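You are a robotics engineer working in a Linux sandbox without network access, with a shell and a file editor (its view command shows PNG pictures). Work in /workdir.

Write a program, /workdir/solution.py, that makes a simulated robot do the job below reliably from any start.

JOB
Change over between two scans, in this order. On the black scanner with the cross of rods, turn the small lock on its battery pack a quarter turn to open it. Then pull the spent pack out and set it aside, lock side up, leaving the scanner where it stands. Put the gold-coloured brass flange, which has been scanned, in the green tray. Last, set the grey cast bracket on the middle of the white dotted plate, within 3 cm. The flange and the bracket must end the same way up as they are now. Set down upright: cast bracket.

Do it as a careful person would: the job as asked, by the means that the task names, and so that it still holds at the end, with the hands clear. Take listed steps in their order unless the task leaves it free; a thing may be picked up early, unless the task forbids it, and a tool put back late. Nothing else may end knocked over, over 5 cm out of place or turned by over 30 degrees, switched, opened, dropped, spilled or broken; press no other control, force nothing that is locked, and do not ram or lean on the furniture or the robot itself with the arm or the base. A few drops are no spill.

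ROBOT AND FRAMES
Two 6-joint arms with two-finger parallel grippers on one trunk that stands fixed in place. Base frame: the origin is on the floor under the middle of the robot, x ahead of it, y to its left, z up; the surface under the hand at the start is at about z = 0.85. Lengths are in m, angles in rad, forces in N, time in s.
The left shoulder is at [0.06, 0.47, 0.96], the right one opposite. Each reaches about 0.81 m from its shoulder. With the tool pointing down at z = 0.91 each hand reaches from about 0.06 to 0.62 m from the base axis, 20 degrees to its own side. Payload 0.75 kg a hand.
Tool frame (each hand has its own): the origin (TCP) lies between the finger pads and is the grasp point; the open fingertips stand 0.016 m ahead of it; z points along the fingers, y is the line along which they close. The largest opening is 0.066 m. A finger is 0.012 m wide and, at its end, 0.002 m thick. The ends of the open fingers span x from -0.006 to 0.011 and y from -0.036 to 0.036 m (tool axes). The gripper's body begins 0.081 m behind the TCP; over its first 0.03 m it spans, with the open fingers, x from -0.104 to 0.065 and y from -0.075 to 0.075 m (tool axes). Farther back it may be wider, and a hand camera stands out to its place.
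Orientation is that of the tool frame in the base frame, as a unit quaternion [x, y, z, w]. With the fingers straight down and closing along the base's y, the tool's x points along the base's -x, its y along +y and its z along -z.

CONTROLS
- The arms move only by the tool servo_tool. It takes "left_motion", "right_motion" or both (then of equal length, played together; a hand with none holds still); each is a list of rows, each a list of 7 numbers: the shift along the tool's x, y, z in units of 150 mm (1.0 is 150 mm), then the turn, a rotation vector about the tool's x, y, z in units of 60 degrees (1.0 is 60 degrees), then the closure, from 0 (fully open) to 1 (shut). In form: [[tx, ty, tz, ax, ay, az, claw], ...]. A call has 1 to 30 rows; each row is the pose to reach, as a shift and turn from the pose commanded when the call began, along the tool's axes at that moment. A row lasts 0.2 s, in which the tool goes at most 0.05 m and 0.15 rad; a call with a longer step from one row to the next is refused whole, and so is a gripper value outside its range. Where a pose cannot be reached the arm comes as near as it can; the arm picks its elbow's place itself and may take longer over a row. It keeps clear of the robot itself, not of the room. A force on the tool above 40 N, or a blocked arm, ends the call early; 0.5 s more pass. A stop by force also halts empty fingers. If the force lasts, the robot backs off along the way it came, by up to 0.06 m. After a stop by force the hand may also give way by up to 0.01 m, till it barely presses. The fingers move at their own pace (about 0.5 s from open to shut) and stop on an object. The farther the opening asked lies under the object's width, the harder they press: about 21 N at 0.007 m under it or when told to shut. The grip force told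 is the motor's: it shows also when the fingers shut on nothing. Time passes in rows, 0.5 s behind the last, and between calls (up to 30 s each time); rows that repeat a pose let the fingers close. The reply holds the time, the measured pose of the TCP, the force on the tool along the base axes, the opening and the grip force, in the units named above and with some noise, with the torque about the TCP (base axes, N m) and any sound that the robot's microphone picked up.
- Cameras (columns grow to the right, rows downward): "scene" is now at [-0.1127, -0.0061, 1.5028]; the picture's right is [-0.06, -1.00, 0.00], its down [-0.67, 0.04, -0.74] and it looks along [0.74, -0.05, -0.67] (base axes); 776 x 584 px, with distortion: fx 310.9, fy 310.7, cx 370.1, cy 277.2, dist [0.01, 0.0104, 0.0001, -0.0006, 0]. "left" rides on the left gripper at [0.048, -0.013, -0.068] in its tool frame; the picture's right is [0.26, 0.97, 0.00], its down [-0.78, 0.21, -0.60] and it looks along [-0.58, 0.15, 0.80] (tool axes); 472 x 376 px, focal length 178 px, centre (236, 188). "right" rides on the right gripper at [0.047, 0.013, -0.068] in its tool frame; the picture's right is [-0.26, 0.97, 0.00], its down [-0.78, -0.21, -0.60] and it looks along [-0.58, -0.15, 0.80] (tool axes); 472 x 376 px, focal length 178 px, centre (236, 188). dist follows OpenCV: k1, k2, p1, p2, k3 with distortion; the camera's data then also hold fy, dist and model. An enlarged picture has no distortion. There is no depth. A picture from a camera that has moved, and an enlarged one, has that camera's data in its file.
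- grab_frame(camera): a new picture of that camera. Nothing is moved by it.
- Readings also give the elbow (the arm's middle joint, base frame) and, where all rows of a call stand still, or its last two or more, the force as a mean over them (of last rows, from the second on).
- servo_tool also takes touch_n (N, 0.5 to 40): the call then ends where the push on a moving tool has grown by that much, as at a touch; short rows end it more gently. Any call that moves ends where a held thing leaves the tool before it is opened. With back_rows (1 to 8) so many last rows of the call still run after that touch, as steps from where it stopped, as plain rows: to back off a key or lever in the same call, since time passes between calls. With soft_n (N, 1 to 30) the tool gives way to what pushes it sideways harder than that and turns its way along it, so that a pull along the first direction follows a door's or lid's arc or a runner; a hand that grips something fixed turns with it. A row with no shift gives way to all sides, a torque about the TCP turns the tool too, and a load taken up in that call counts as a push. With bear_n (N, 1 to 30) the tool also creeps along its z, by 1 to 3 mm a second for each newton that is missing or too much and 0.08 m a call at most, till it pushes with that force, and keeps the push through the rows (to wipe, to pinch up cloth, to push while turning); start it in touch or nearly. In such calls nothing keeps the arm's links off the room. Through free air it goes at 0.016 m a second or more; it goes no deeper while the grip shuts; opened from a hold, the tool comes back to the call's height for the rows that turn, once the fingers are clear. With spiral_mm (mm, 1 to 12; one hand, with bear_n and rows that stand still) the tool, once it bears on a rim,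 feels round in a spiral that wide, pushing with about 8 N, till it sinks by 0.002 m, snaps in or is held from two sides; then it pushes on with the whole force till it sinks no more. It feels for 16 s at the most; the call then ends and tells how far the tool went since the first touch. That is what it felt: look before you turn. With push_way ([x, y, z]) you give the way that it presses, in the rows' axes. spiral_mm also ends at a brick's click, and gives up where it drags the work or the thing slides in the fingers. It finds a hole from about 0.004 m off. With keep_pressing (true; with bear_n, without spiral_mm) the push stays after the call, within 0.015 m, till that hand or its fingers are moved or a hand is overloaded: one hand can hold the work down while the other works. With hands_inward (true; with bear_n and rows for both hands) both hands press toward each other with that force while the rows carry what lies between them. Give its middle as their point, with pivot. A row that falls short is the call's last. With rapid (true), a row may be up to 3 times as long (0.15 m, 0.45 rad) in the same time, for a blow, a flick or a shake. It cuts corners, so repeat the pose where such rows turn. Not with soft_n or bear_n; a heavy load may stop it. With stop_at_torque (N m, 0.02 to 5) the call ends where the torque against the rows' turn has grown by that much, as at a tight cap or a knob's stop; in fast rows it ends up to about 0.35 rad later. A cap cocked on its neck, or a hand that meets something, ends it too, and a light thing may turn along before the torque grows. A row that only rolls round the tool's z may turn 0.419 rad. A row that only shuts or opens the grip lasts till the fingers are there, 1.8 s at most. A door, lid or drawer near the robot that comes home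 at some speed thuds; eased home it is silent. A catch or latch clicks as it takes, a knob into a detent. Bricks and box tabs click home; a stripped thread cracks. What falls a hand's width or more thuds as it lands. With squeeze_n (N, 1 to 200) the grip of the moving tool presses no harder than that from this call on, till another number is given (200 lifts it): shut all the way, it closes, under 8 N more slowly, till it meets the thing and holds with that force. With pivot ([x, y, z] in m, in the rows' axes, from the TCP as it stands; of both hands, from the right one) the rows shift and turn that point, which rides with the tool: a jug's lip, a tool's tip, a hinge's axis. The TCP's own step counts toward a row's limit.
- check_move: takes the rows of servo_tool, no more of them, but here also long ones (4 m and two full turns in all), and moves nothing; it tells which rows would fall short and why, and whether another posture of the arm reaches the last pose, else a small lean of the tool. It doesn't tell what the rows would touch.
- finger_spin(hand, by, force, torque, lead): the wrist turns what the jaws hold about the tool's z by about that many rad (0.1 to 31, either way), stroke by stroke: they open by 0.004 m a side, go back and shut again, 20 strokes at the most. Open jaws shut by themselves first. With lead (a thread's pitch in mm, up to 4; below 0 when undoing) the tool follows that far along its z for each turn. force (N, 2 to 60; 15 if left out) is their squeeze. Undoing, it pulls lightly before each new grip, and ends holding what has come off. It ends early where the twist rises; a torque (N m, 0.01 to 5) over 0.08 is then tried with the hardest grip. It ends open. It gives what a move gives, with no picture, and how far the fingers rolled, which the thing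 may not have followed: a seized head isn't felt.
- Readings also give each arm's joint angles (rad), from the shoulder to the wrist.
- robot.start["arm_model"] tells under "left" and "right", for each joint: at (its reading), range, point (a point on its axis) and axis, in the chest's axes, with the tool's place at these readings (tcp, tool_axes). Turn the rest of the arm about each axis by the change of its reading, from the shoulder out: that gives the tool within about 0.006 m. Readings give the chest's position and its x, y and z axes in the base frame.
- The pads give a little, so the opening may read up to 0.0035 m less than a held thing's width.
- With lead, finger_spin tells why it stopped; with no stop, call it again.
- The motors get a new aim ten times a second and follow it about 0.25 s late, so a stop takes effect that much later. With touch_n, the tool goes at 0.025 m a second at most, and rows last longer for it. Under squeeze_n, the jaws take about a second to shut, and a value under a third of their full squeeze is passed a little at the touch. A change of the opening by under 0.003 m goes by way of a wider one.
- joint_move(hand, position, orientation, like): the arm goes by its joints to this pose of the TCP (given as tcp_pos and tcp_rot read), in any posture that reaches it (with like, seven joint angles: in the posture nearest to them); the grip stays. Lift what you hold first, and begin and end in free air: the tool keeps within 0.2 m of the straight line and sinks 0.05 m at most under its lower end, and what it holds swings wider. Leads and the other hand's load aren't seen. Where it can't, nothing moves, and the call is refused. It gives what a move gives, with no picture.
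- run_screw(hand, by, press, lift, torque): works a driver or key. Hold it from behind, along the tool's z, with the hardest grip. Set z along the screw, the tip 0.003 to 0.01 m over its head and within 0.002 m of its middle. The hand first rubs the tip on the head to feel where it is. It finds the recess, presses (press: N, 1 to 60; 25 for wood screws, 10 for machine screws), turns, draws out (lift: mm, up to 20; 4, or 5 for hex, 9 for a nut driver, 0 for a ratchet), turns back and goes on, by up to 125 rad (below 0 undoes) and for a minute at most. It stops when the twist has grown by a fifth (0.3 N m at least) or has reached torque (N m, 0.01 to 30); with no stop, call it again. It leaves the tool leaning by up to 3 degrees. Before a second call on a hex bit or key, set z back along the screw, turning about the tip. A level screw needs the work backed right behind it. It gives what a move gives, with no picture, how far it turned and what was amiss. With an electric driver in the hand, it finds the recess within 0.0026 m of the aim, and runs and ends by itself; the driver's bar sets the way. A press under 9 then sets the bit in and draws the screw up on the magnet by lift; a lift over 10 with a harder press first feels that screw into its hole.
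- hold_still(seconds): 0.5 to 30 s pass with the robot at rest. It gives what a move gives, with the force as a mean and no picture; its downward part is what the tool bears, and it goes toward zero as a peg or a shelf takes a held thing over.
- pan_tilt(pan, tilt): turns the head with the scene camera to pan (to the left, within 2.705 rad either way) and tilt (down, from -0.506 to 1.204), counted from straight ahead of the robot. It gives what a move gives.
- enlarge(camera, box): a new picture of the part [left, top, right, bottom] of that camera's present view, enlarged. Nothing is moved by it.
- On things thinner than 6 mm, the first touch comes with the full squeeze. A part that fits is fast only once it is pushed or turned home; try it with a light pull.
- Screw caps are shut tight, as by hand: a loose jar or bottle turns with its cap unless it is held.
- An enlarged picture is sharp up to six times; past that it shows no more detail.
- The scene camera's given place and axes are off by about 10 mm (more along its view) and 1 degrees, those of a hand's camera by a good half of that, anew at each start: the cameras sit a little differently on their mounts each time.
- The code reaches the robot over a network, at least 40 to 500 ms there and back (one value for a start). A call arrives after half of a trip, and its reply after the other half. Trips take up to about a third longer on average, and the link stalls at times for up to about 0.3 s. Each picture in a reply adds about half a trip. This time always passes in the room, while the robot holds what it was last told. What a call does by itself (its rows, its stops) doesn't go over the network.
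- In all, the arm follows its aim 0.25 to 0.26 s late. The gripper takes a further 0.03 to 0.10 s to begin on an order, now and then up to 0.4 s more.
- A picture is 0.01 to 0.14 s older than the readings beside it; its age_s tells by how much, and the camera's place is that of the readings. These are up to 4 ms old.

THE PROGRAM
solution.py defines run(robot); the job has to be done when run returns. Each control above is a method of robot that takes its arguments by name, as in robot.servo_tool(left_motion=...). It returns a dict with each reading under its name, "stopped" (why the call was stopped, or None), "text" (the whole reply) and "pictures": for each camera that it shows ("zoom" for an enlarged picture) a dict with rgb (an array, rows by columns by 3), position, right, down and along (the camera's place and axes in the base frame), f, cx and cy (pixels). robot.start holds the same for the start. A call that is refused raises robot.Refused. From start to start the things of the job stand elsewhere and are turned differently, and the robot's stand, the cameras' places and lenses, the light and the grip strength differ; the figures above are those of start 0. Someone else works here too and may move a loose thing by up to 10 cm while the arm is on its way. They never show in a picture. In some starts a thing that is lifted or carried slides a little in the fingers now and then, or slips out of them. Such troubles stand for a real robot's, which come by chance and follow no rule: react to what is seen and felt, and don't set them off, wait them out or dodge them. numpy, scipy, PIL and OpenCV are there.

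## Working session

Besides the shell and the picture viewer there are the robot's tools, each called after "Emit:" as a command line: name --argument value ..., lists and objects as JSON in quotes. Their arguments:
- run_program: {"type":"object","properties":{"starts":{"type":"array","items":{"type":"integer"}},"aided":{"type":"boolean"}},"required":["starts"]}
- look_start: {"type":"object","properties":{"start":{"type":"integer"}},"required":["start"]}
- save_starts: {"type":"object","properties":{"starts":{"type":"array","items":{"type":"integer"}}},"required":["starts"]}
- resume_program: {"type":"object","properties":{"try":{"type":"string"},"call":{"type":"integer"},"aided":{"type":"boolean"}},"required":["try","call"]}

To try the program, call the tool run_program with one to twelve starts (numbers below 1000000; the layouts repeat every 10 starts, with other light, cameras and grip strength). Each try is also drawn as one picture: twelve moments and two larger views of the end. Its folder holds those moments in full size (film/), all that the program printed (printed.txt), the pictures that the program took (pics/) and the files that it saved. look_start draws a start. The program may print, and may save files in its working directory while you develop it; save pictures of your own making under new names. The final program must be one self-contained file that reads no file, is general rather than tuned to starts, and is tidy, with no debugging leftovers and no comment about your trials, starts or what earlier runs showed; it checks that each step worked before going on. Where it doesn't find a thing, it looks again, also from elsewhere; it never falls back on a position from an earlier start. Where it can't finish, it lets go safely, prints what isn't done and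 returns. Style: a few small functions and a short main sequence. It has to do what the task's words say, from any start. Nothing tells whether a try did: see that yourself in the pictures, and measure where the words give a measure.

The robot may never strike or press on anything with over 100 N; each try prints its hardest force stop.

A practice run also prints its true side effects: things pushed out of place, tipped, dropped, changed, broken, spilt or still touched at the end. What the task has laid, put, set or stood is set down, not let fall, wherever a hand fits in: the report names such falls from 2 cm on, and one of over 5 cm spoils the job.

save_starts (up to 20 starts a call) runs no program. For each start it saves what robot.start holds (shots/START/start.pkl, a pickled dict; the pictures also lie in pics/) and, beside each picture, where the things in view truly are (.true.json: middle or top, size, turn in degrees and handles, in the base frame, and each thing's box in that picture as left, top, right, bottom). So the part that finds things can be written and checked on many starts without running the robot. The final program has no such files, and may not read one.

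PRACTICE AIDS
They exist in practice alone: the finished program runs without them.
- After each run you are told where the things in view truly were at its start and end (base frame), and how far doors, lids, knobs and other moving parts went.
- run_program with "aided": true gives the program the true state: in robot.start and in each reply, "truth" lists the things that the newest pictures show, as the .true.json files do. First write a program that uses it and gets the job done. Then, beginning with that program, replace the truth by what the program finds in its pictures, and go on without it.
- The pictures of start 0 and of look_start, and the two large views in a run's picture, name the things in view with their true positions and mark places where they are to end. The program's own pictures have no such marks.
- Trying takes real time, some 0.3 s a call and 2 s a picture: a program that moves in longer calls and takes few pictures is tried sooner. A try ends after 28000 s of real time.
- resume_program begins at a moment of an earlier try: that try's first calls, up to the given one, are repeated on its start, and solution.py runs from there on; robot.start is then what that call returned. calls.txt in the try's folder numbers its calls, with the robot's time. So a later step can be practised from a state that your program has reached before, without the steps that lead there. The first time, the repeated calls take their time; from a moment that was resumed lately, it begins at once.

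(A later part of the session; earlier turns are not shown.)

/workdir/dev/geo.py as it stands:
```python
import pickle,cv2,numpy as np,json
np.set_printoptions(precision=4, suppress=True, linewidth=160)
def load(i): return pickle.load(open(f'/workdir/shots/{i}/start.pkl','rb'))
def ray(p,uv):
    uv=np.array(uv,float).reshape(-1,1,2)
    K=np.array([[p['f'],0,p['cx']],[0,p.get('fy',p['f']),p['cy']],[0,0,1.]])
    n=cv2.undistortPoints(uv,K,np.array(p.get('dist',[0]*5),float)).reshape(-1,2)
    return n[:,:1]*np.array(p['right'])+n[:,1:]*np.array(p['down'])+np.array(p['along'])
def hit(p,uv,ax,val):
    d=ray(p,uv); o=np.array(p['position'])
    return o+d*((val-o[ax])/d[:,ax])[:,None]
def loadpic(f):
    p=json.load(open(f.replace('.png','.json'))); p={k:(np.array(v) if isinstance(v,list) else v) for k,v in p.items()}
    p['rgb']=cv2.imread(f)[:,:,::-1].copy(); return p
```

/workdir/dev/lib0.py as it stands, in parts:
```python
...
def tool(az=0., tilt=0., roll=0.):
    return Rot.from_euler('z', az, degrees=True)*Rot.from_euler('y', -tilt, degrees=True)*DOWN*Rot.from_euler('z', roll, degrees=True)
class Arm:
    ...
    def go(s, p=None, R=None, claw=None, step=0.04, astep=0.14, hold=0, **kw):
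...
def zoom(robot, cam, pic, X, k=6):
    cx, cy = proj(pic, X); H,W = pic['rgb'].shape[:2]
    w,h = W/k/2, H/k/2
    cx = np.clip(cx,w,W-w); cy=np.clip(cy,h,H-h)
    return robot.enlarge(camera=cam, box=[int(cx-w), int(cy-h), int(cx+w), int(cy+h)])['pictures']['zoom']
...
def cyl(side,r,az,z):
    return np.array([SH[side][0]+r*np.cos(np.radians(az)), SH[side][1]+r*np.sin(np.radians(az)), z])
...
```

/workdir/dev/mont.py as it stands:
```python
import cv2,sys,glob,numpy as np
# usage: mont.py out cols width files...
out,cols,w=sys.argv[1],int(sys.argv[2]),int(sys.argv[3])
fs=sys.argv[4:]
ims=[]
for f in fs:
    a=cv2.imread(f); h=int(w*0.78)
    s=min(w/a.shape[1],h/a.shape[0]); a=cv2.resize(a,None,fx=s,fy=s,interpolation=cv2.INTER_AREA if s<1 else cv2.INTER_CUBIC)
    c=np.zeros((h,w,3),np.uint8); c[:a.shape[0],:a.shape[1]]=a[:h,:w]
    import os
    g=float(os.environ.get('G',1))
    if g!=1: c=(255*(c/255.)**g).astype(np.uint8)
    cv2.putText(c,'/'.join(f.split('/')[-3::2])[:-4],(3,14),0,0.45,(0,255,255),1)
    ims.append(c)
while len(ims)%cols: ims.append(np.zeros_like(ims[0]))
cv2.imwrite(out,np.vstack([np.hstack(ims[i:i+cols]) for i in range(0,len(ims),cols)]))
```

```bash
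cd /workdir && head -c 3500 runs/006_start3/printed.txt | cut -c1-200 | head -14; G=0.8 python3 dev/mont.py pics/m.png 4 400 $(ls runs/006_start3/pics/*.png | tail -n +4)
```

```text
 left t 1.4 cmd [0.1421 0.5834 1.11  ] err mm [1.7505 3.4357 0.7   ] rot deg [ 0.3 -0.2  0.1] F [5.3, 5.8, 7.4] T [0.4, -0.18, 0.04] gap 0.066 0.0 q [-0.946, -0.695, 0.0, 1.99, -0.003, 1.84, -0.944]
 left t 5.0 cmd [0.15   0.3628 1.11  ] err mm [ 1.2097 -0.1538 -1.3   ] rot deg [ 0.8 -0.2  0.5] F [5.5, -4.3, 7.1] T [-0.3, -0.17, -0.04] gap 0.066 0.0 q [0.883, -0.696, 0.0, 1.997, -0.012, 1.848, 0.
 left t 7.3 cmd [0.436 0.295 1.092] err mm [-7.1  0.  -4.5] rot deg [ 1.1  0.9 -0.5] F [-13.0, 4.9, -7.2] T [0.07, 0.42, 0.0] gap 0.066 0.0 q [0.483, -0.045, 0.0, 1.567, -0.086, 1.302, 0.218]
 left t 9.1 cmd [0.586 0.345 1.062] err mm [-0.7  1.1 -4.1] rot deg [ 0.9  0.6 -0.2] F [-24.2, 5.7, -11.1] T [-0.01, -0.4, 0.03] gap 0.066 0.1 q [0.232, 0.417, 0.0, 1.033, -0.002, 1.358, -0.033]
 left t 10.1 cmd [0.586 0.345 1.052] err mm [ 0.3  1.  -3.8] rot deg [ 0.9  0.6 -0.2] F [10.1, -2.8, 7.9] T [0.15, 0.36, 0.02] gap 0.066 0.0 q [0.232, 0.417, 0.0, 1.063, -0.002, 1.326, -0.035]
 left t 11.1 cmd [0.5857 0.344  1.0558] err mm [-0.6  2.3 -7.5] rot deg [ 1.   0.8 -0.1] F [-20.5, 5.2, -10.3] T [-0.02, -0.41, -0.02] gap 0.066 0.0 q [0.232, 0.417, 0.0, 1.063, -0.002, 1.332, -0.035]
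 left t 12.2 cmd [0.5866 0.3427 1.0595] err mm [-0.9  2.3 -4.8] rot deg [ 0.9  0.6 -0. ] F [-21.8, 5.5, -9.1] T [-0.14, -0.32, -0.04] gap 0.066 0.0 q [0.234, 0.421, 0.0, 1.038, -0.002, 1.349, -0.031]
 left t 13.5 cmd [0.586 0.345 1.027] err mm [ -1.    0.1 -12. ] rot deg [ 1.1  1.5 -0.1] F [17.4, -5.1, 6.7] T [0.15, 0.41, 0.03] gap 0.066 0.1 q [0.234, 0.422, 0.0, 1.164, -0.002, 1.237, -0.031]
 left t 14.5 cmd [0.586 0.345 1.017] err mm [ 0.  -0.2 -8.6] rot deg [ 0.9  1.2 -0. ] F [15.2, -4.2, 7.0] T [0.14, 0.36, -0.01] gap 0.066 0.2 q [0.234, 0.422, 0.0, 1.187, -0.002, 1.21, -0.031]
 left t 15.7 cmd [0.586  0.3452 1.0256] err mm [ -1.8   0.3 -15.1] rot deg [ 1.1  1.7 -0. ] F [-12.0, 1.5, -9.4] T [-0.02, -0.42, 0.01] gap 0.066 0.1 q [0.234, 0.422, 0.0, 1.178, -0.002, 1.227, -0.031
 left t 16.7 cmd [0.5878 0.3447 1.0321] err mm [-1.3  0.5 -9. ] rot deg [ 0.9  1.1 -0. ] F [-17.6, 4.0, -9.2] T [-0.08, -0.37, -0.02] gap 0.066 0.1 q [0.234, 0.421, 0.0, 1.14, -0.002, 1.253, -0.031]
 left t 19.0 cmd [0.586 0.345 1.042] err mm [-1.9  0.8 -4.9] rot deg [ 1.1  0.6 -0.2] F [-25.6, 1.5, -9.4] T [0.09, -0.36, 0.19] gap 0.066 0.0 q [0.112, 0.464, 0.0, 1.044, 0.335, 1.389, -0.958]
 left t 20.0 cmd [0.586 0.345 1.032] err mm [ 0.1  0.9 -0.2] rot deg [ 1.1  0.2 -0.2] F [5.8, -0.4, 8.1] T [0.16, 0.34, -0.14] gap 0.066 0.1 q [0.112, 0.466, 0.0, 1.061, 0.337, 1.365, -0.967]
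 left t 23.9 cmd [0.586 0.345 1.042] err mm [-1.   1.6 -4.1] rot deg [ 0.7  0.5 -0.2] F [-23.0, 9.9, -9.6] T [-0.23, -0.3, -0.19] gap 0.066 0.1 q [0.372, 0.501, 0.0, 0.99, -0.389, 1.452, 1.07]
```

View /workdir/pics/m.png

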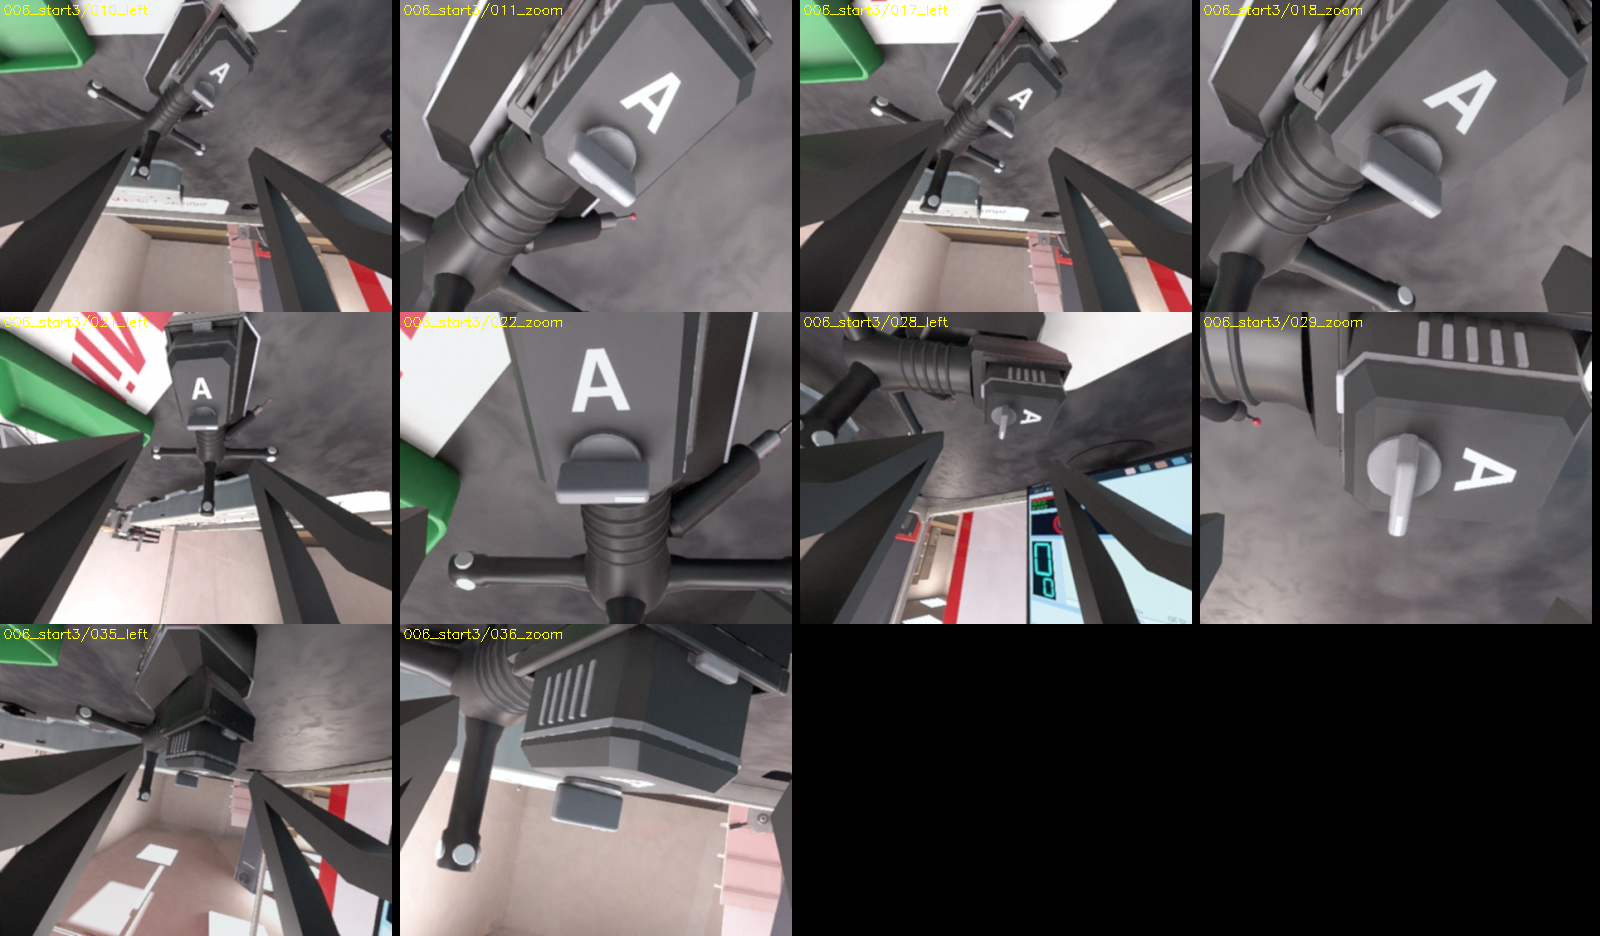

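```bash
cd /workdir && cat > dev/t3.py << 'EOF'
def run(robot):
    b = Arm(robot,'right')
    b.go(cyl('right',0.22,0,1.15), tool(0))
    robot.pan_tilt(pan=0.1,tilt=0.7)
    r = robot.grab_frame(camera='scene'); sc=r['pictures']['scene']
    T={t['name']:t for t in r['truth']}
    out={'scene':sc,'truth':T}
    out['wide_l']=zoom(robot,'scene',sc,[0.62,0.28,0.94],2.5)
    out['wide_r']=zoom(robot,'scene',sc,[0.45,-0.1,0.87],2)
    out['scanner']=zoom(robot,'scene',sc,T['laser scanner']['centre'],6)
    out['bracket']=zoom(robot,'scene',sc,T['cast bracket']['centre'],6)
    out['flange']=zoom(robot,'scene',sc,T['brass flange']['centre'],6)
    pickle.dump(out,open('data.pkl','wb'))
    print(T.get('battery pack'))
EOF
cat dev/lib0.py dev/t3.py > solution.py
```

```text
(no output)
```

Emit:
run_program --starts '[20,21,22,23,24,25,26,27,28,29]' --aided true

```text
start 20: the simulator could not run this start; take another

start 21: the program ran to its end; ended at 5 s after 8 calls; force stops 0; side effects: none; picture: runs/007_start21/film.png
truly, at the start (base frame, m): scanner battery lock middle [0.604, 0.372, 0.992], turned to 0.0 degrees (shut 0.0, open 90.0); laser scanner middle [0.6, 0.332, 0.939], turned -6.0 degrees; brass flange middle [0.54, -0.09, 0.886], turned 0.0 degrees; pass tray top [0.383, 0.128, 0.854], turned 9.0 degrees; cast bracket middle [0.33, -0.141, 0.882], turned -63.0 degrees; calibration plate middle [0.54, -0.09, 0.858], turned 0.0 degrees; upright monitor middle [0.54, 0.661, 1.185], turned 0.0 degrees; parts tray middle [0.383, 0.128, 0.872], turned 9.0 degrees
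truly, at the end (base frame, m): scanner battery lock middle [0.604, 0.372, 0.992], turned to 0.0 degrees (shut 0.0, open 90.0); laser scanner middle [0.6, 0.332, 0.939], turned -6.0 degrees; brass flange middle [0.54, -0.09, 0.886], turned 0.0 degrees; pass tray top [0.383, 0.128, 0.854], turned 9.0 degrees; cast bracket middle [0.33, -0.141, 0.882], turned -63.0 degrees; calibration plate middle [0.54, -0.09, 0.858], turned 0.0 degrees; upright monitor middle [0.54, 0.661, 1.185], turned 0.0 degrees; scan button middle [0.622, -0.6, 0.904], slid to -0.0 (shut 0.0, open 0.003)
truly, parts that move: scanner battery lock turns from 0 (shut) to 90 (open) degrees: 0 at the start, 0 to 0 on the way, 0 at the end; scan button slides from 0 (shut) to 3 (open) mm: -0 at the start, -0 to -0 on the way, -0 at the end
 right t 2.8 cmd [ 0.28 -0.47  1.15] err mm [ 1.9 -1.2 -2.1] rot deg [ 1.   0.3 -0.1] F [9.7, 0.7, 7.0] T [-0.07, -0.36, -0.06] gap 0.066 0.0 q [-0.021, -0.405, 0.0, 1.677, 0.017, 1.876, -0.014]
None

start 22: the program ran to its end; ended at 7 s after 8 calls; force stops 0; side effects: none; picture: runs/007_start22/film.png
truly, at the start (base frame, m): scanner battery lock middle [0.614, 0.343, 0.992], turned to 0.0 degrees (shut 0.0, open 90.0); laser scanner middle [0.653, 0.334, 0.939], turned 78.0 degrees; brass flange middle [0.54, -0.19, 0.886], turned 0.0 degrees; pass tray top [0.418, 0.056, 0.854], turned 5.0 degrees; cast bracket middle [0.365, -0.224, 0.882], turned 61.0 degrees; calibration plate middle [0.54, -0.19, 0.858], turned 0.0 degrees; parts tray middle [0.418, 0.056, 0.872], turned 5.0 degrees; upright monitor middle [0.54, 0.561, 1.185], turned 0.0 degrees
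truly, at the end (base frame, m): scanner battery lock middle [0.614, 0.343, 0.992], turned to 0.0 degrees (shut 0.0, open 90.0); laser scanner middle [0.653, 0.334, 0.939], turned 78.0 degrees; brass flange middle [0.54, -0.19, 0.886], turned 0.0 degrees; pass tray top [0.418, 0.056, 0.854], turned 5.0 degrees; cast bracket middle [0.365, -0.224, 0.882], turned 61.0 degrees; calibration plate middle [0.54, -0.19, 0.858], turned 0.0 degrees; upright monitor middle [0.54, 0.561, 1.185], turned 0.0 degrees
truly, parts that move: scanner battery lock turns from 0 (shut) to 90 (open) degrees: 0 at the start, 0 to 0 on the way, 0 at the end
 right t 3.0 cmd [ 0.28 -0.47  1.15] err mm [ 4.5  0.6 -6. ] rot deg [1.  0.3 0. ] F [11.2, 0.1, 6.1] T [-0.09, -0.42, -0.1] gap 0.066 0.1 q [-0.014, -0.401, 0.0, 1.688, 0.017, 1.862, -0.01]
None

start 23: the program ran to its end; ended at 10 s after 8 calls; force stops 0; side effects: none; picture: runs/007_start23/film.png
truly, at the start (base frame, m): scanner battery lock middle [0.586, 0.345, 0.992], turned to 0.0 degrees (shut 0.0, open 90.0); laser scanner middle [0.616, 0.32, 0.939], turned 49.0 degrees; brass flange middle [0.54, -0.09, 0.886], turned 0.0 degrees; pass tray top [0.503, 0.097, 0.854], turned -177.0 degrees; cast bracket middle [0.374, -0.142, 0.882], turned -66.0 degrees; calibration plate middle [0.54, -0.09, 0.858], turned 0.0 degrees; upright monitor middle [0.54, 0.661, 1.185], turned 0.0 degrees; parts tray middle [0.503, 0.097, 0.872], turned -177.0 degrees
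truly, at the end (base frame, m): scanner battery lock middle [0.586, 0.345, 0.992], turned to 0.0 degrees (shut 0.0, open 90.0); laser scanner middle [0.616, 0.32, 0.939], turned 49.0 degrees; brass flange middle [0.54, -0.09, 0.886], turned 0.0 degrees; pass tray top [0.503, 0.097, 0.854], turned -177.0 degrees; cast bracket middle [0.374, -0.142, 0.882], turned -66.0 degrees; calibration plate middle [0.54, -0.09, 0.858], turned 0.0 degrees; upright monitor middle [0.54, 0.661, 1.185], turned 0.0 degrees; scan button middle [0.622, -0.6, 0.904], slid to -0.0 (shut 0.0, open 0.003)
truly, parts that move: scanner battery lock turns from 0 (shut) to 90 (open) degrees: 0 at the start, 0 to 0 on the way, 0 at the end; scan button slides from 0 (shut) to 3 (open) mm: -0 at the start, -0 to -0 on the way, -0 at the end
 right t 3.1 cmd [ 0.28 -0.47  1.15] err mm [ 1.8 -0.8 -2.4] rot deg [0.9 0.3 0.1] F [10.6, 0.2, 7.0] T [-0.08, -0.37, -0.01] gap 0.066 0.2 q [-0.017, -0.405, 0.0, 1.679, 0.016, 1.876, -0.016]
None

start 24: the simulator could not run this start; take another

start 25: the program ran to its end; ended at 5 s after 8 calls; force stops 0; side effects: none; picture: runs/007_start25/film.png
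truly, at the start (base frame, m): scanner battery lock middle [0.617, 0.201, 0.992], turned to 0.0 degrees (shut 0.0, open 90.0); laser scanner middle [0.656, 0.209, 0.939], turned 102.0 degrees; brass flange middle [0.54, -0.19, 0.886], turned 0.0 degrees; pass tray top [0.375, 0.005, 0.854], turned -107.0 degrees; cast bracket middle [0.333, -0.206, 0.882], turned 116.0 degrees; calibration plate middle [0.54, -0.19, 0.858], turned 0.0 degrees; upright monitor middle [0.54, 0.561, 1.185], turned 0.0 degrees; parts tray middle [0.375, 0.005, 0.872], turned -107.0 degrees
truly, at the end (base frame, m): scanner battery lock middle [0.617, 0.201, 0.992], turned to 0.0 degrees (shut 0.0, open 90.0); laser scanner middle [0.656, 0.209, 0.939], turned 102.0 degrees; brass flange middle [0.54, -0.19, 0.886], turned 0.0 degrees; pass tray top [0.375, 0.005, 0.854], turned -107.0 degrees; cast bracket middle [0.333, -0.206, 0.882], turned 116.0 degrees; calibration plate middle [0.54, -0.19, 0.858], turned 0.0 degrees; upright monitor middle [0.54, 0.561, 1.185], turned 0.0 degrees
truly, parts that move: scanner battery lock turns from 0 (shut) to 90 (open) degrees: 0 at the start, 0 to 0 on the way, 0 at the end
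 right t 2.4 cmd [ 0.28 -0.47  1.15] err mm [ 2.1 -0.5 -2.1] rot deg [0.6 0.3 0.2] F [10.7, -0.8, 8.2] T [-0.08, -0.22, -0.05] gap 0.066 0.0 q [-0.01, -0.403, 0.0, 1.676, 0.012, 1.878, -0.012]
None

start 26: the program ran to its end; ended at 4 s after 8 calls; force stops 0; side effects: none; picture: runs/007_start26/film.png
truly, at the start (base frame, m): scanner battery lock middle [0.669, 0.354, 0.992], turned to 0.0 degrees (shut 0.0, open 90.0); laser scanner middle [0.709, 0.354, 0.939], turned 90.0 degrees; brass flange middle [0.59, -0.14, 0.886], turned 0.0 degrees; pass tray top [0.622, 0.075, 0.854], turned 143.0 degrees; cast bracket middle [0.448, -0.246, 0.882], turned 148.0 degrees; calibration plate middle [0.59, -0.14, 0.858], turned 0.0 degrees; upright monitor middle [0.59, 0.611, 1.185], turned 0.0 degrees
truly, at the end (base frame, m): scanner battery lock middle [0.669, 0.354, 0.992], turned to 0.0 degrees (shut 0.0, open 90.0); laser scanner middle [0.709, 0.354, 0.939], turned 90.0 degrees; brass flange middle [0.59, -0.14, 0.886], turned 0.0 degrees; pass tray top [0.622, 0.075, 0.854], turned 143.0 degrees; cast bracket middle [0.448, -0.246, 0.882], turned 148.0 degrees; calibration plate middle [0.59, -0.14, 0.858], turned 0.0 degrees; upright monitor middle [0.59, 0.611, 1.185], turned 0.0 degrees
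truly, parts that move: scanner battery lock turns from 0 (shut) to 90 (open) degrees: 0 at the start, 0 to 0 on the way, 0 at the end
 right t 2.6 cmd [ 0.28 -0.47  1.15] err mm [ 3.6 -1.8 -3.9] rot deg [0.9 0.2 0.2] F [11.6, 0.2, 8.5] T [-0.08, -0.3, -0.09] gap 0.0661 0.0 q [-0.021, -0.403, 0.0, 1.681, 0.016, 1.868, -0.019]
None

start 27: the program ran to its end; ended at 5 s after 8 calls; force stops 0; side effects: none; picture: runs/007_start27/film.png
truly, at the start (base frame, m): scanner battery lock middle [0.712, 0.226, 0.992], turned to 0.0 degrees (shut 0.0, open 90.0); laser scanner middle [0.752, 0.229, 0.939], turned 95.0 degrees; brass flange middle [0.54, -0.29, 0.886], turned 0.0 degrees; pass tray top [0.525, -0.045, 0.854], turned -34.0 degrees; cast bracket middle [0.339, -0.253, 0.882], turned 84.0 degrees; calibration plate middle [0.54, -0.29, 0.858], turned 0.0 degrees; upright monitor middle [0.54, 0.461, 1.185], turned 0.0 degrees; parts tray middle [0.525, -0.045, 0.872], turned -34.0 degrees
truly, at the end (base frame, m): scanner battery lock middle [0.712, 0.226, 0.992], turned to 0.0 degrees (shut 0.0, open 90.0); laser scanner middle [0.752, 0.229, 0.939], turned 95.0 degrees; brass flange middle [0.54, -0.29, 0.886], turned 0.0 degrees; pass tray top [0.525, -0.045, 0.854], turned -34.0 degrees; cast bracket middle [0.339, -0.253, 0.882], turned 84.0 degrees; calibration plate middle [0.54, -0.29, 0.858], turned 0.0 degrees; upright monitor middle [0.54, 0.461, 1.185], turned 0.0 degrees
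truly, parts that move: scanner battery lock turns from 0 (shut) to 90 (open) degrees: 0 at the start, 0 to 0 on the way, 0 at the end
 right t 2.2 cmd [ 0.28 -0.47  1.15] err mm [ 1.9  0.1 -0.6] rot deg [0.7 0.2 0. ] F [10.5, -0.2, 7.2] T [-0.07, -0.39, -0.03] gap 0.0659 0.1 q [-0.01, -0.405, 0.0, 1.672, 0.012, 1.88, -0.009]
None

start 28: the program ran to its end; ended at 7 s after 8 calls; force stops 0; side effects: none; picture: runs/007_start28/film.png
truly, at the start (base frame, m): scanner battery lock middle [0.576, 0.33, 0.992], turned to 0.0 degrees (shut 0.0, open 90.0); laser scanner middle [0.603, 0.3, 0.939], turned 43.0 degrees; brass flange middle [0.54, -0.19, 0.886], turned 0.0 degrees; pass tray top [0.564, 0.017, 0.854], turned -116.0 degrees; cast bracket middle [0.33, -0.32, 0.882], turned 12.0 degrees; calibration plate middle [0.54, -0.19, 0.858], turned 0.0 degrees; upright monitor middle [0.54, 0.561, 1.185], turned 0.0 degrees; parts tray middle [0.564, 0.017, 0.872], turned -116.0 degrees
truly, at the end (base frame, m): scanner battery lock middle [0.576, 0.33, 0.992], turned to 0.0 degrees (shut 0.0, open 90.0); laser scanner middle [0.603, 0.3, 0.939], turned 43.0 degrees; brass flange middle [0.54, -0.19, 0.886], turned 0.0 degrees; pass tray top [0.564, 0.017, 0.854], turned -116.0 degrees; cast bracket middle [0.33, -0.32, 0.882], turned 12.0 degrees; calibration plate middle [0.54, -0.19, 0.858], turned 0.0 degrees; upright monitor middle [0.54, 0.561, 1.185], turned 0.0 degrees
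truly, parts that move: scanner battery lock turns from 0 (shut) to 90 (open) degrees: 0 at the start, 0 to 0 on the way, 0 at the end
 right t 2.7 cmd [ 0.28 -0.47  1.15] err mm [ 3.4  0.2 -3.5] rot deg [ 0.8  0.3 -0.1] F [11.8, -0.4, 8.2] T [-0.07, -0.3, -0.04] gap 0.066 0.1 q [-0.012, -0.401, 0.0, 1.679, 0.014, 1.871, -0.007]
None

start 29: the program ran to its end; ended at 5 s after 8 calls; force stops 0; side effects: none; picture: runs/007_start29/film.png
truly, at the start (base frame, m): scanner battery lock middle [0.622, 0.292, 0.992], turned to 0.0 degrees (shut 0.0, open 90.0); laser scanner middle [0.661, 0.284, 0.939], turned 79.0 degrees; brass flange middle [0.54, -0.09, 0.886], turned 0.0 degrees; pass tray top [0.414, 0.144, 0.854], turned 41.0 degrees; cast bracket middle [0.425, -0.195, 0.882], turned -2.0 degrees; calibration plate middle [0.54, -0.09, 0.858], turned 0.0 degrees; upright monitor middle [0.54, 0.661, 1.185], turned 0.0 degrees; parts tray middle [0.414, 0.144, 0.872], turned 41.0 degrees
truly, at the end (base frame, m): scanner battery lock middle [0.622, 0.292, 0.992], turned to 0.0 degrees (shut 0.0, open 90.0); laser scanner middle [0.661, 0.284, 0.939], turned 79.0 degrees; brass flange middle [0.54, -0.09, 0.886], turned 0.0 degrees; pass tray top [0.414, 0.144, 0.854], turned 41.0 degrees; cast bracket middle [0.425, -0.195, 0.882], turned -2.0 degrees; calibration plate middle [0.54, -0.09, 0.858], turned 0.0 degrees; upright monitor middle [0.54, 0.661, 1.185], turned 0.0 degrees; scan button middle [0.622, -0.6, 0.904], slid to -0.0 (shut 0.0, open 0.003)
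truly, parts that move: scanner battery lock turns from 0 (shut) to 90 (open) degrees: 0 at the start, 0 to 0 on the way, 0 at the end; scan button slides from 0 (shut) to 3 (open) mm: -0 at the start, -0 to -0 on the way, -0 at the end
 right t 2.6 cmd [ 0.28 -0.47  1.15] err mm [ 3.  -0.7 -4.3] rot deg [0.7 0.5 0.2] F [10.2, 0.4, 6.1] T [-0.07, -0.41, -0.07] gap 0.066 0.1 q [-0.012, -0.403, 0.0, 1.682, 0.012, 1.871, -0.014]
None
```

```bash
cd /workdir; find runs/007_start21 -name "*.pkl"; ls *.pkl 2>/dev/null; cd dev; cat > v1.py << 'EOF'
from geo import *
import glob
ims=[]
for f in sorted(glob.glob('../runs/007_start*/**/data.pkl',recursive=True)):
    d=pickle.load(open(f,'rb')); ims.append(cv2.resize(d['scanner']['rgb'][:,100:676,::-1],(400,400),interpolation=cv2.INTER_AREA))
ims=[(255*(a/255.)**0.7).astype(np.uint8) for a in ims]
cv2.imwrite('../pics/m.png',np.vstack([np.hstack(ims[:4]),np.hstack(ims[4:8])]))
EOF
python3 v1.py
```

```text
runs/007_start21/data.pkl
```

View /workdir/pics/m.png

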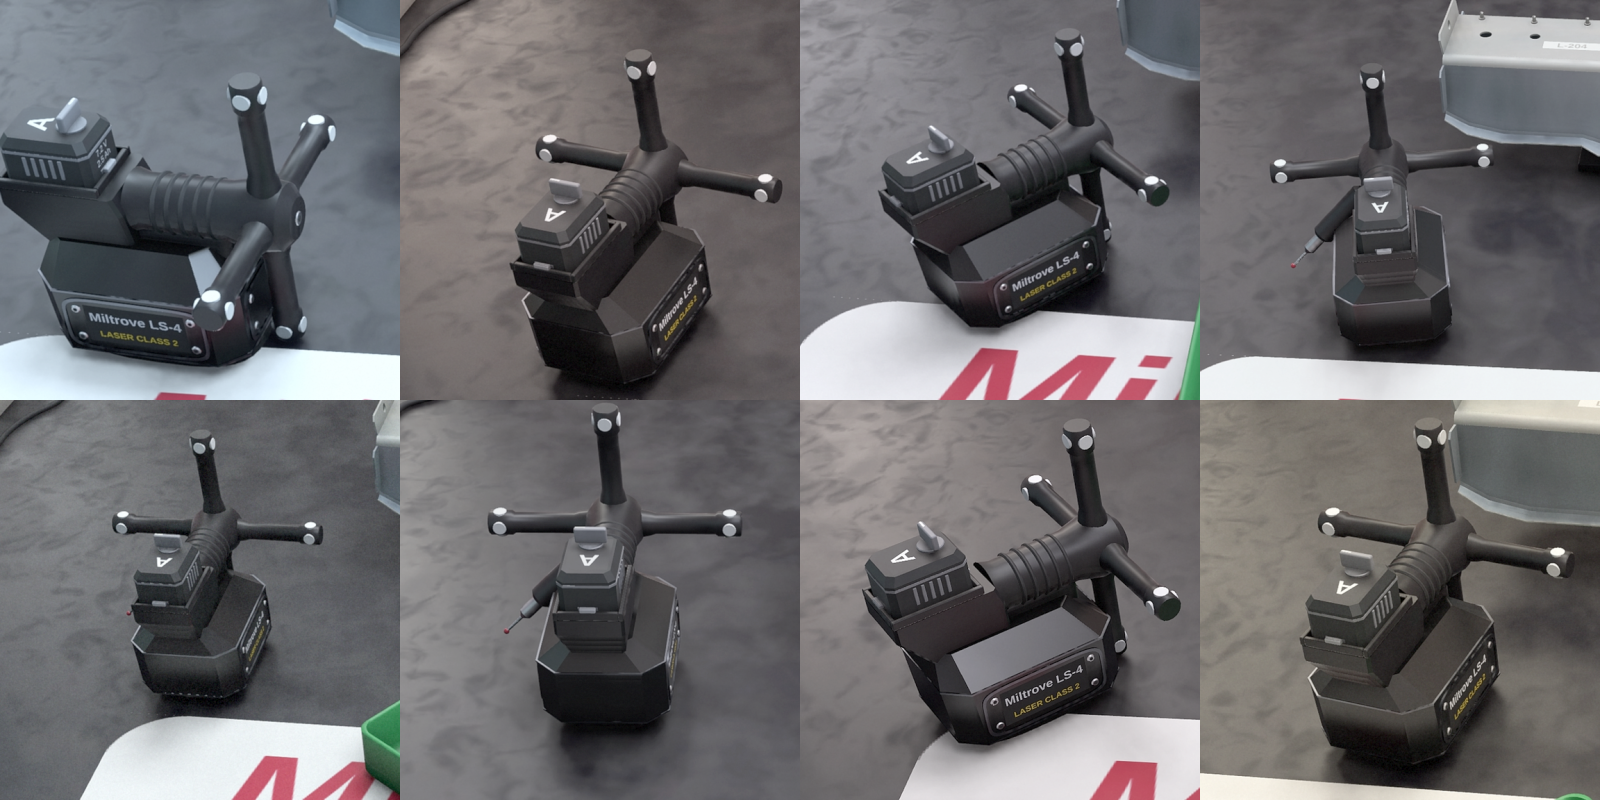

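```bash
cd /workdir/dev && cat >> geo.py << 'EOF'
from scipy.spatial.transform import Rotation as Rot
def proj(p,X):
    d=np.array(X,float)-p['position']; z=d@p['along']
    return np.stack([p['cx']+p['f']*(d@p['right'])/z, p['cy']+p['f']*(d@p['down'])/z],-1)
def Rz(a): return Rot.from_euler('z',a,degrees=True)
EOF
cat > ba1.py << 'EOF'
from geo import *
import glob
from scipy.optimize import least_squares
views=[]
for f in sorted(glob.glob('../runs/007_start*/data.pkl')):
    d=pickle.load(open(f,'rb')); T=d['truth']; L=np.array(T['scanner battery lock']['pivot']); views.append((d['scanner'],L,T['laser scanner']['yaw']))
views.append((loadpic('../runs/004_start0/pics/001_zoom.png'),np.array([0.692,0.276,0.987]),-94))
def dots(q):
    yh,zh,Lx,Lz,Lb,r,ay=q; P=[];N=[]
    for a,Ld in (((1,0,0),Lx),((-1,0,0),Lx),((0,0,1),Lz),((0,0,-1),Lb)):
        a=np.array(a,float); b=np.cross(a,[0,1,0])
        for n in (np.array([0,1.,0]),np.array([0,-1.,0]),b,-b):
            P.append(np.array([0,yh,zh])+a*Ld+n*r); N.append(n)
    P.append([0,ay,0]);N.append([0,0,1.])
    return np.array(P),np.array(N)
q0=np.array([-0.10,-0.046,0.08,0.08,0.08,0.008,0.017])
obs=[]
for p,L,yaw in views:
    g=p['rgb'].min(2); m=(g>150).astype(np.uint8)
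    n,lab,st,c=cv2.connectedComponentsWithStats(m)
    c=np.array([c[i] for i in range(1,n) if 60<st[i,4]<600 and st[i,4]>0.35*st[i,2]*st[i,3]])
    obs.append(c)
def pr(q,e,v):
    p,L,yaw=v; P,N=dots(q); R=Rot.from_rotvec(e[3:]*0.015)*Rz(yaw); W=R.apply(P)+L+e[:3]*0.015
    d=p['position']-W; d/=np.linalg.norm(d,axis=1)[:,None]
    return proj(p,W),(R.apply(N)*d).sum(1)
E=np.zeros((len(views),6)); q=q0
for it,th in enumerate((14,10,6,4,3)):
    M=[]
    for k,(v,c) in enumerate(zip(views,obs)):
        uv,cs=pr(q,E[k],v); idx=np.where(cs>0.45)[0]; best=(0,None)
        offs=[np.zeros(2)] if it>1 else [cc-uv[i] for cc in c for i in idx if np.linalg.norm(cc-uv[i])<90]
        for o in offs:
            D=np.linalg.norm(uv[idx,None]+o-c[None],axis=2); s=np.maximum(0,1-D.min(1)/th).sum()
            if s>best[0]: best=(s,[(i,c[j]) for i,j,dd in zip(idx,D.argmin(1),D.min(1)) if dd<th])
        M.append(best[1])
    def res(x):
        q=x[:7];E=x[7:].reshape(-1,6);r=[E.ravel()*0.7]
        for k,v in enumerate(views):
            uv,_=pr(q,E[k],v); r+= [uv[i]-c for i,c in M[k]]
        return np.concatenate(r)
    s=least_squares(res,np.r_[q,E.ravel()],x_scale='jac',loss='soft_l1'); q=s.x[:7];E=s.x[7:].reshape(-1,6)
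    print(q,[len(m) for m in M],np.sqrt(np.mean(s.fun**2)))
print(E.round(2)); pickle.dump((q,E),open('ba1.pkl','wb'))
EOF
python3 ba1.py
```

```text
[  -0.1033   -0.0443    0.0788    0.0785 -128.9766    0.0082    0.0179] [2, 4, 3, 4, 3, 3, 2, 3, 5] 0.32301114604978953
[  -0.104    -0.0447    0.0788    0.0786 -220.6352    0.0082    0.0177] [3, 4, 3, 4, 3, 3, 2, 3, 5] 0.3224840215378502
[  -0.104    -0.0447    0.0788    0.0786 -220.6352    0.0082    0.0177] [3, 4, 3, 4, 3, 3, 2, 3, 5] 0.3224840166098049
[  -0.104    -0.0447    0.0788    0.0786 -220.6352    0.0082    0.0177] [3, 4, 3, 4, 3, 3, 2, 3, 5] 0.3224840166098049
[  -0.104    -0.0447    0.0788    0.0786 -220.6352    0.0082    0.0177] [3, 4, 3, 4, 3, 3, 2, 3, 5] 0.3224840166098049
[[-1.03  1.15  0.47 -0.06 -0.71  1.12]
 [ 0.08 -0.35 -1.22  0.21  0.39  0.44]
 [-0.18 -0.44  1.28 -0.07 -0.55 -0.23]
 [-0.71  0.76 -0.31 -0.6   0.16  1.26]
 [ 1.79  0.77  0.47  0.62 -0.86  0.38]
 [ 0.23 -0.25  1.22 -0.03 -0.39 -0.4 ]
 [ 0.94  0.04  0.18 -0.42  0.39 -0.13]
 [-0.4  -0.09  0.43  0.1   0.02 -0.82]
 [ 0.48 -0.55 -0.32 -0.47  0.3  -0.51]]
```

```bash
cd /workdir/dev && cat > grid.py << 'EOF'
import cv2,sys,numpy as np
# grid.py out scale gamma files...
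k=float(sys.argv[2]); g=float(sys.argv[3]); ims=[]
for f in sys.argv[4:]:
    a=cv2.imread(f); a=(255*(a/255.)**g).astype(np.uint8); H,W=a.shape[:2]
    a=cv2.resize(a,None,fx=k,fy=k,interpolation=cv2.INTER_CUBIC)
    for x in range(0,W,50):
        for y in range(0,H,50): cv2.drawMarker(a,(int((x+.5)*k),int((y+.5)*k)),(0,255,0),cv2.MARKER_CROSS,6,1)
        cv2.putText(a,str(x),(int(x*k),12),0,0.4,(0,255,255),1)
    for y in range(50,H,50): cv2.putText(a,str(y),(0,int(y*k)),0,0.4,(0,255,255),1)
    ims.append(a)
if len(ims)>2:
    while len(ims)%2: ims.append(ims[0]*0)
    cv2.imwrite(sys.argv[1],np.vstack([np.hstack(ims[i:i+2]) for i in range(0,len(ims),2)]))
else: cv2.imwrite(sys.argv[1],np.hstack(ims))
EOF
P=../runs/006_start3/pics; python3 grid.py ../pics/m.png 1.6 0.7 $P/018_zoom.png $P/022_zoom.png $P/029_zoom.png $P/036_zoom.png; cat $P/022_zoom.json $P/021_left.json
```

```text
{"position": [0.5395, 0.4006, 1.0739], "right": [0.7219, 0.6851, -0.0983], "down": [0.4073, -0.3057, 0.8606], "along": [0.5595, -0.6613, -0.4997], "f": 532.2, "cx": 219.6, "cy": 367.0, "age_s": 0.036}{"position": [0.5395, 0.4006, 1.0741], "right": [0.7219, 0.685, -0.0981], "down": [0.4071, -0.3057, 0.8607], "along": [0.5595, -0.6613, -0.4996], "f": 178.3, "cx": 236.0, "cy": 188.0, "age_s": 0.043}
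```

View /workdir/pics/m.png

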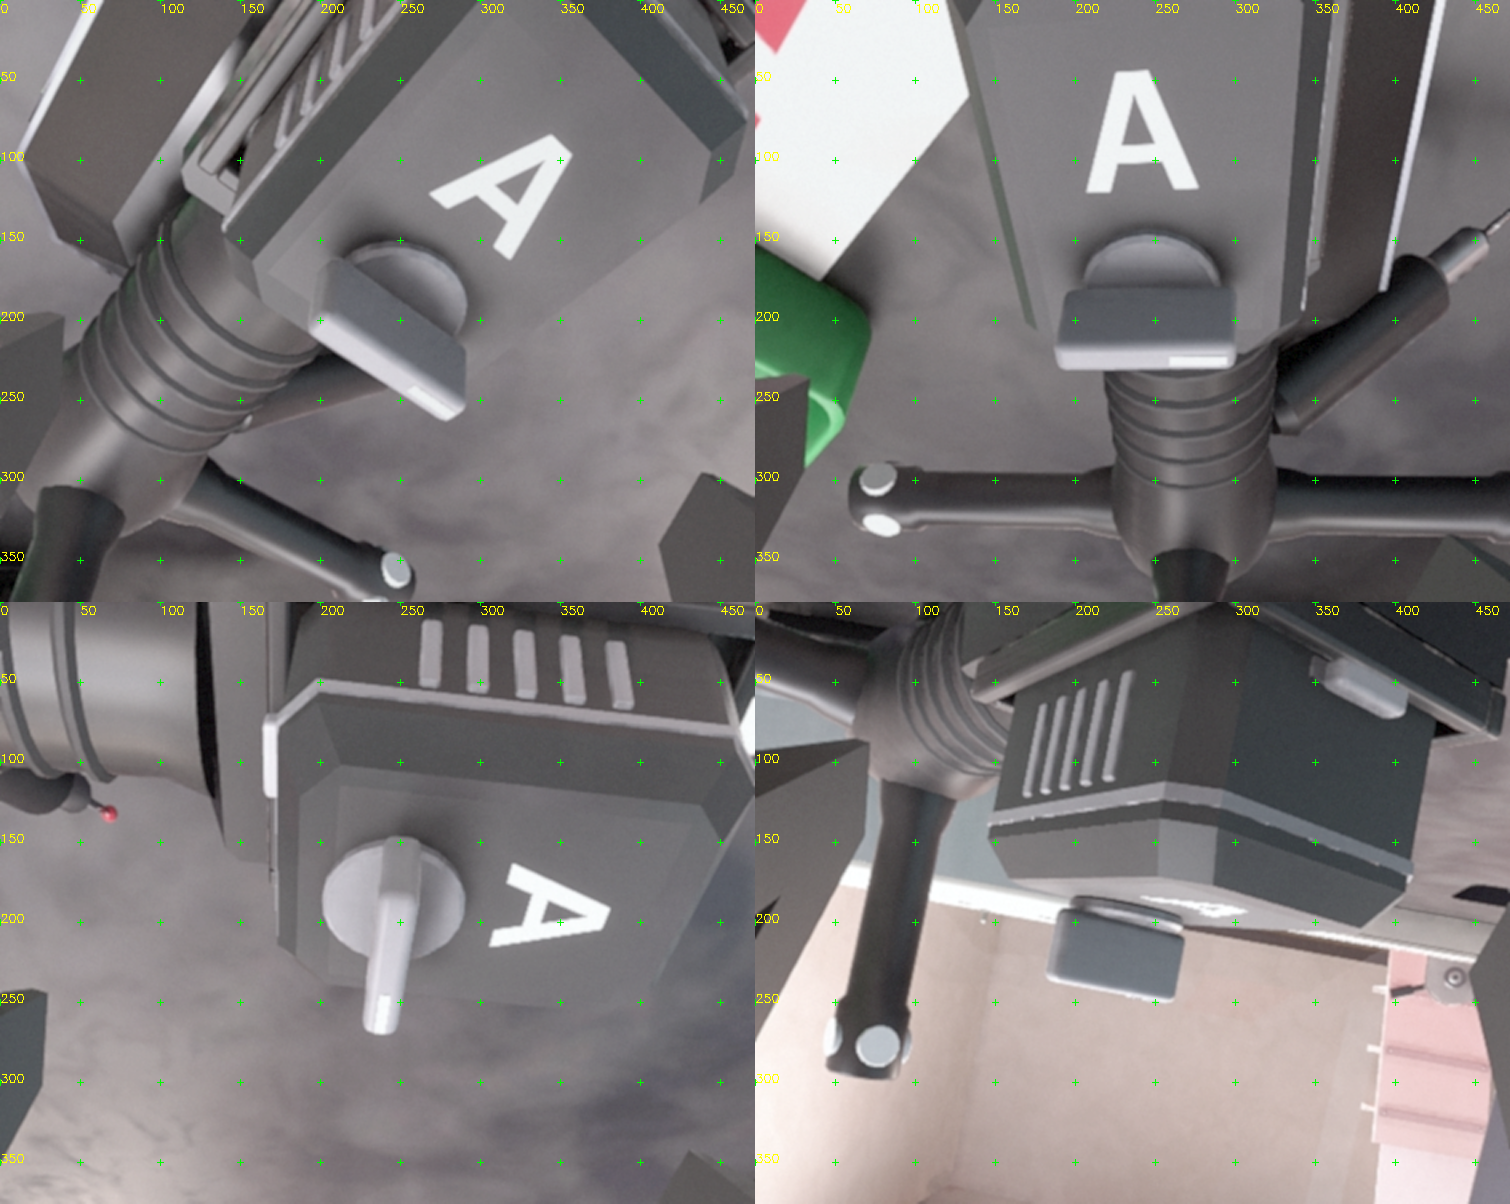

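```bash
cd /workdir/dev && cat > ba2.py << 'EOF'
from geo import *
import glob
from scipy.optimize import least_squares
P='../runs/006_start3/pics/'
L3=np.array([0.586,0.345,0.987])
names=dict(yh=-0.104,zh=-0.0447,Ld=0.0788,r=0.0082,ay0=0.011,ay1=0.023,aw=0.0062,awi=0.0036,at=0.0015,wl=0.01,wh=0.011,
  px=0.012,py0=-0.012,py1=0.034,pc=0.003,bx=0.016,by0=-0.016,by1=0.038,bc=0.004,bz=-0.007,hx=0.02,hy0=-0.02,hy1=0.042,hz=-0.022)
K=list(names); q0=np.array([names[k] for k in K])
def feats(q):
    v=dict(zip(K,q)); g=type('G',(),v); F={}
    for nm,a in (('+x',(1,0,0)),('-x',(-1,0,0)),('+z',(0,0,1)),('-z',(0,0,-1))):
        a=np.array(a,float); b=np.cross(a,[0,1,0])
        for j,n in enumerate((np.array([0,1.,0]),np.array([0,-1.,0]),b,-b)):
            F[f'd{nm}{j}']=(np.array([0,g.yh,g.zh])+a*g.Ld+n*g.r,n)
    up=np.array([0,0,1.])
    for k,p in dict(al=(-g.at,g.ay1,0),ar=(g.at,g.ay1,0),ro=(g.aw,g.ay0,0),ri=(g.awi,g.ay0,0),li=(-g.awi,g.ay0,0),lo=(-g.aw,g.ay0,0),
        wm=(-g.wl,0,g.wh),wp=(g.wl,0,g.wh),o=(0,0,0.0015),
        t1=(-g.px,g.py0+g.pc,0),t2=(-g.px+g.pc,g.py0,0),t3=(-g.px,g.py1-g.pc,0),t4=(-g.px+g.pc,g.py1,0),t5=(g.px-g.pc,g.py1,0),t6=(g.px-g.pc,g.py0,0),
        b1=(-g.bx,g.by0+g.bc,g.bz),b2=(-g.bx+g.bc,g.by0,g.bz),b3=(-g.bx,g.by1-g.bc,g.bz),b4=(-g.bx+g.bc,g.by1,g.bz),b5=(g.bx-g.bc,g.by1,g.bz),
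        h1=(-g.hx,g.hy0,g.hz),h2=(g.hx,g.hy1,g.hz)).items(): F[k]=(np.array(p),up)
    F['A']=(np.array([0,g.ay0+0.44*(g.ay1-g.ay0),0]),up)
    return F
man={'018':((0,0),dict(al=(552,134),ar=(573,155),ro=(510,260),ri=(492,248),li=(445,208),lo=(430,193),wm=(310,319),wp=(455,413),t1=(255,264),t5=(712,153),b1=(222,231),b5=(746,121),h1=(188,180))),
 '022':((755,0),dict(al=(1116,72),ar=(1148,71),ro=(1199,188),ri=(1168,190),li=(1116,192),lo=(1086,193),wm=(1057,359),wp=(1235,357))),
 '029':((0,602),dict(lo=(513,863),li=(506,883),ri=(494,930),ro=(489,947),al=(611,909),ar=(605,927),wm=(398,897),wp=(381,1032),o=(394,902),t1=(340,780),t2=(301,800),t3=(702,804),t4=(741,836),t6=(299,950),b1=(318,687),b2=(277,722),b3=(735,729))),
 '036':((755,602),dict(wm=(1049,975),wp=(1172,1000),t1=(1008,876),t3=(1158,877),t4=(1220,886),t5=(1362,926),b1=(992,820),b3=(1165,791),b4=(1225,797),b5=(1411,868),h1=(972,698),h2=(1497,738)))}
groups=[]  # (pics with picks, L, yaw, sigma_t, sigma_r)
def blobs(p,amin,amax):
    g=cv2.GaussianBlur(p['rgb'].min(2),(0,0),0.6); k=int(np.sqrt(amax))|1
    op=cv2.morphologyEx(g,cv2.MORPH_OPEN,np.ones((k,k),np.uint8)).astype(int); mx=cv2.dilate(g,np.ones((5,5),np.uint8)).astype(int)
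    m=((g-op>40)&(g>(op+mx)/2)).astype(np.uint8)
    n,lab,st,c=cv2.connectedComponentsWithStats(m)
    return np.array([c[i] for i in range(1,n) if amin<st[i,4]<amax and st[i,4]>0.3*st[i,2]*st[i,3]])
for z,w in (('018','017'),('022','021'),('029','028'),('036','035')):
    o,d=man[z]; pz=loadpic(P+z+'_zoom.png'); pw=loadpic(P+w+'_left.png')
    groups.append(([(pz,{k:(np.array(v)-o)/1.6 for k,v in d.items()},blobs(pz,100,900)),(pw,{},blobs(pw,10,200))],L3,49,0.01,0.06))
for f in sorted(glob.glob('../runs/007_start*/data.pkl')):
    d=pickle.load(open(f,'rb')); T=d['truth']; groups.append(([(d['scanner'],{},blobs(d['scanner'],50,700))],np.array(T['scanner battery lock']['pivot']),T['laser scanner']['yaw'],0.015,0.017))
p=loadpic('../runs/004_start0/pics/001_zoom.png');groups.append(([(p,{},blobs(p,50,700))],np.array([0.692,0.276,0.987]),-94,0.015,0.017))
def world(G,e,X): return (Rot.from_rotvec(e[3:]*G[4])*Rz(G[2])).apply(X)+G[1]+e[:3]*G[3]
q=q0; E=np.zeros((len(groups),6))
for it,th in enumerate((0,14,10,6,4,3)):
    F=feats(q); M=[]
    for G,e in zip(groups,E):
        m=[]
        for p,picks,c in G[0]:
            mm=dict(picks)
            ks=[k for k in F if k[0] in 'dA' and not(k=='A' and len(G[0])>1)]
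            W=world(G,e,[F[k][0] for k in ks]); N=Rz(G[2]).apply([F[k][1] for k in ks]); d=p['position']-W; d/=np.linalg.norm(d,axis=1)[:,None]
            idx=np.where((N*d).sum(1)>0.45)[0]; uv=proj(p,W); best=(0,{})
            if th and len(c):
              offs=[np.zeros(2)] if it>2 or len(G[0])>1 else [cc-uv[i] for cc in c for i in idx if np.linalg.norm(cc-uv[i])<90]
              for o in offs:
                D=np.linalg.norm(uv[idx,None]+o-c[None],axis=2); s=np.maximum(0,1-D.min(1)/th).sum()
                if s>best[0]: best=(s,{ks[i]:c[j] for i,j,dd in zip(idx,D.argmin(1),D.min(1)) if dd<th})
            mm.update(best[1]); m.append(mm)
        M.append(m)
    def res(x):
        q=x[:len(K)];E=x[len(K):].reshape(-1,6);r=[E.ravel()*0.7,(q-q0)/0.02]; F=feats(q)
        for G,e,m in zip(groups,E,M):
            for (p,_,_),mm in zip(G[0],m):
                if mm: r.append((proj(p,world(G,e,[F[k][0] for k in mm]))-np.array(list(mm.values()))).ravel())
        return np.concatenate(r)
    s=least_squares(res,np.r_[q,E.ravel()],x_scale='jac',loss='soft_l1',max_nfev=30); q=s.x[:len(K)];E=s.x[len(K):].reshape(-1,6)
    print([[len(x) for x in m] for m in M],np.sqrt(np.mean(s.fun**2)))
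print({k:round(float(v)*1000,1) for k,v in zip(K,q)})
for G,e in list(zip(groups,E))[:4]: print(e[:3]*G[3]*1000, np.degrees(e[3:]*G[4]))
EOF
python3 ba2.py
```

```text
[[13, 0], [8, 0], [17, 0], [12, 0], [0], [0], [0], [0], [0], [0], [0], [0], [0]] 1.261978114080961
[[14, 5], [10, 5], [17, 2], [13, 2], [5], [7], [5], [7], [6], [6], [5], [6], [7]] 1.4356706757265183
[[14, 5], [10, 5], [17, 3], [13, 2], [5], [7], [5], [6], [6], [6], [5], [6], [7]] 1.278894306801638
[[14, 5], [10, 5], [17, 2], [13, 2], [5], [7], [5], [6], [6], [6], [5], [6], [6]] 1.0730871861204612
[[14, 5], [10, 5], [17, 2], [13, 2], [5], [7], [5], [6], [6], [6], [5], [6], [6]] 1.0730871879532489
[[14, 5], [10, 5], [17, 2], [13, 2], [5], [7], [5], [6], [6], [6], [5], [6], [6]] 1.0730871879532489
{'yh': -103.2, 'zh': -44.6, 'Ld': 79.1, 'r': 8.5, 'ay0': 12.2, 'ay1': 24.5, 'aw': 6.0, 'awi': 3.3, 'at': 1.5, 'wl': 10.0, 'wh': 11.9, 'px': 15.0, 'py0': -11.2, 'py1': 33.4, 'pc': 4.2, 'bx': 18.3, 'by0': -14.4, 'by1': 36.1, 'bc': 4.1, 'bz': -7.6, 'hx': 21.2, 'hy0': -20.0, 'hy1': 39.3, 'hz': -25.4}
[-3.0463  1.7385  7.6915] [ 0.3506 -1.3353  0.9034]
[-1.0418  3.6023  5.4321] [-0.2608 -0.1049  1.0544]
[-3.683  -1.8781  7.4569] [ 0.957  -0.1967  2.2816]
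[-6.7486  0.2795  5.7809] [-0.395  -1.2871 -0.0998]
```

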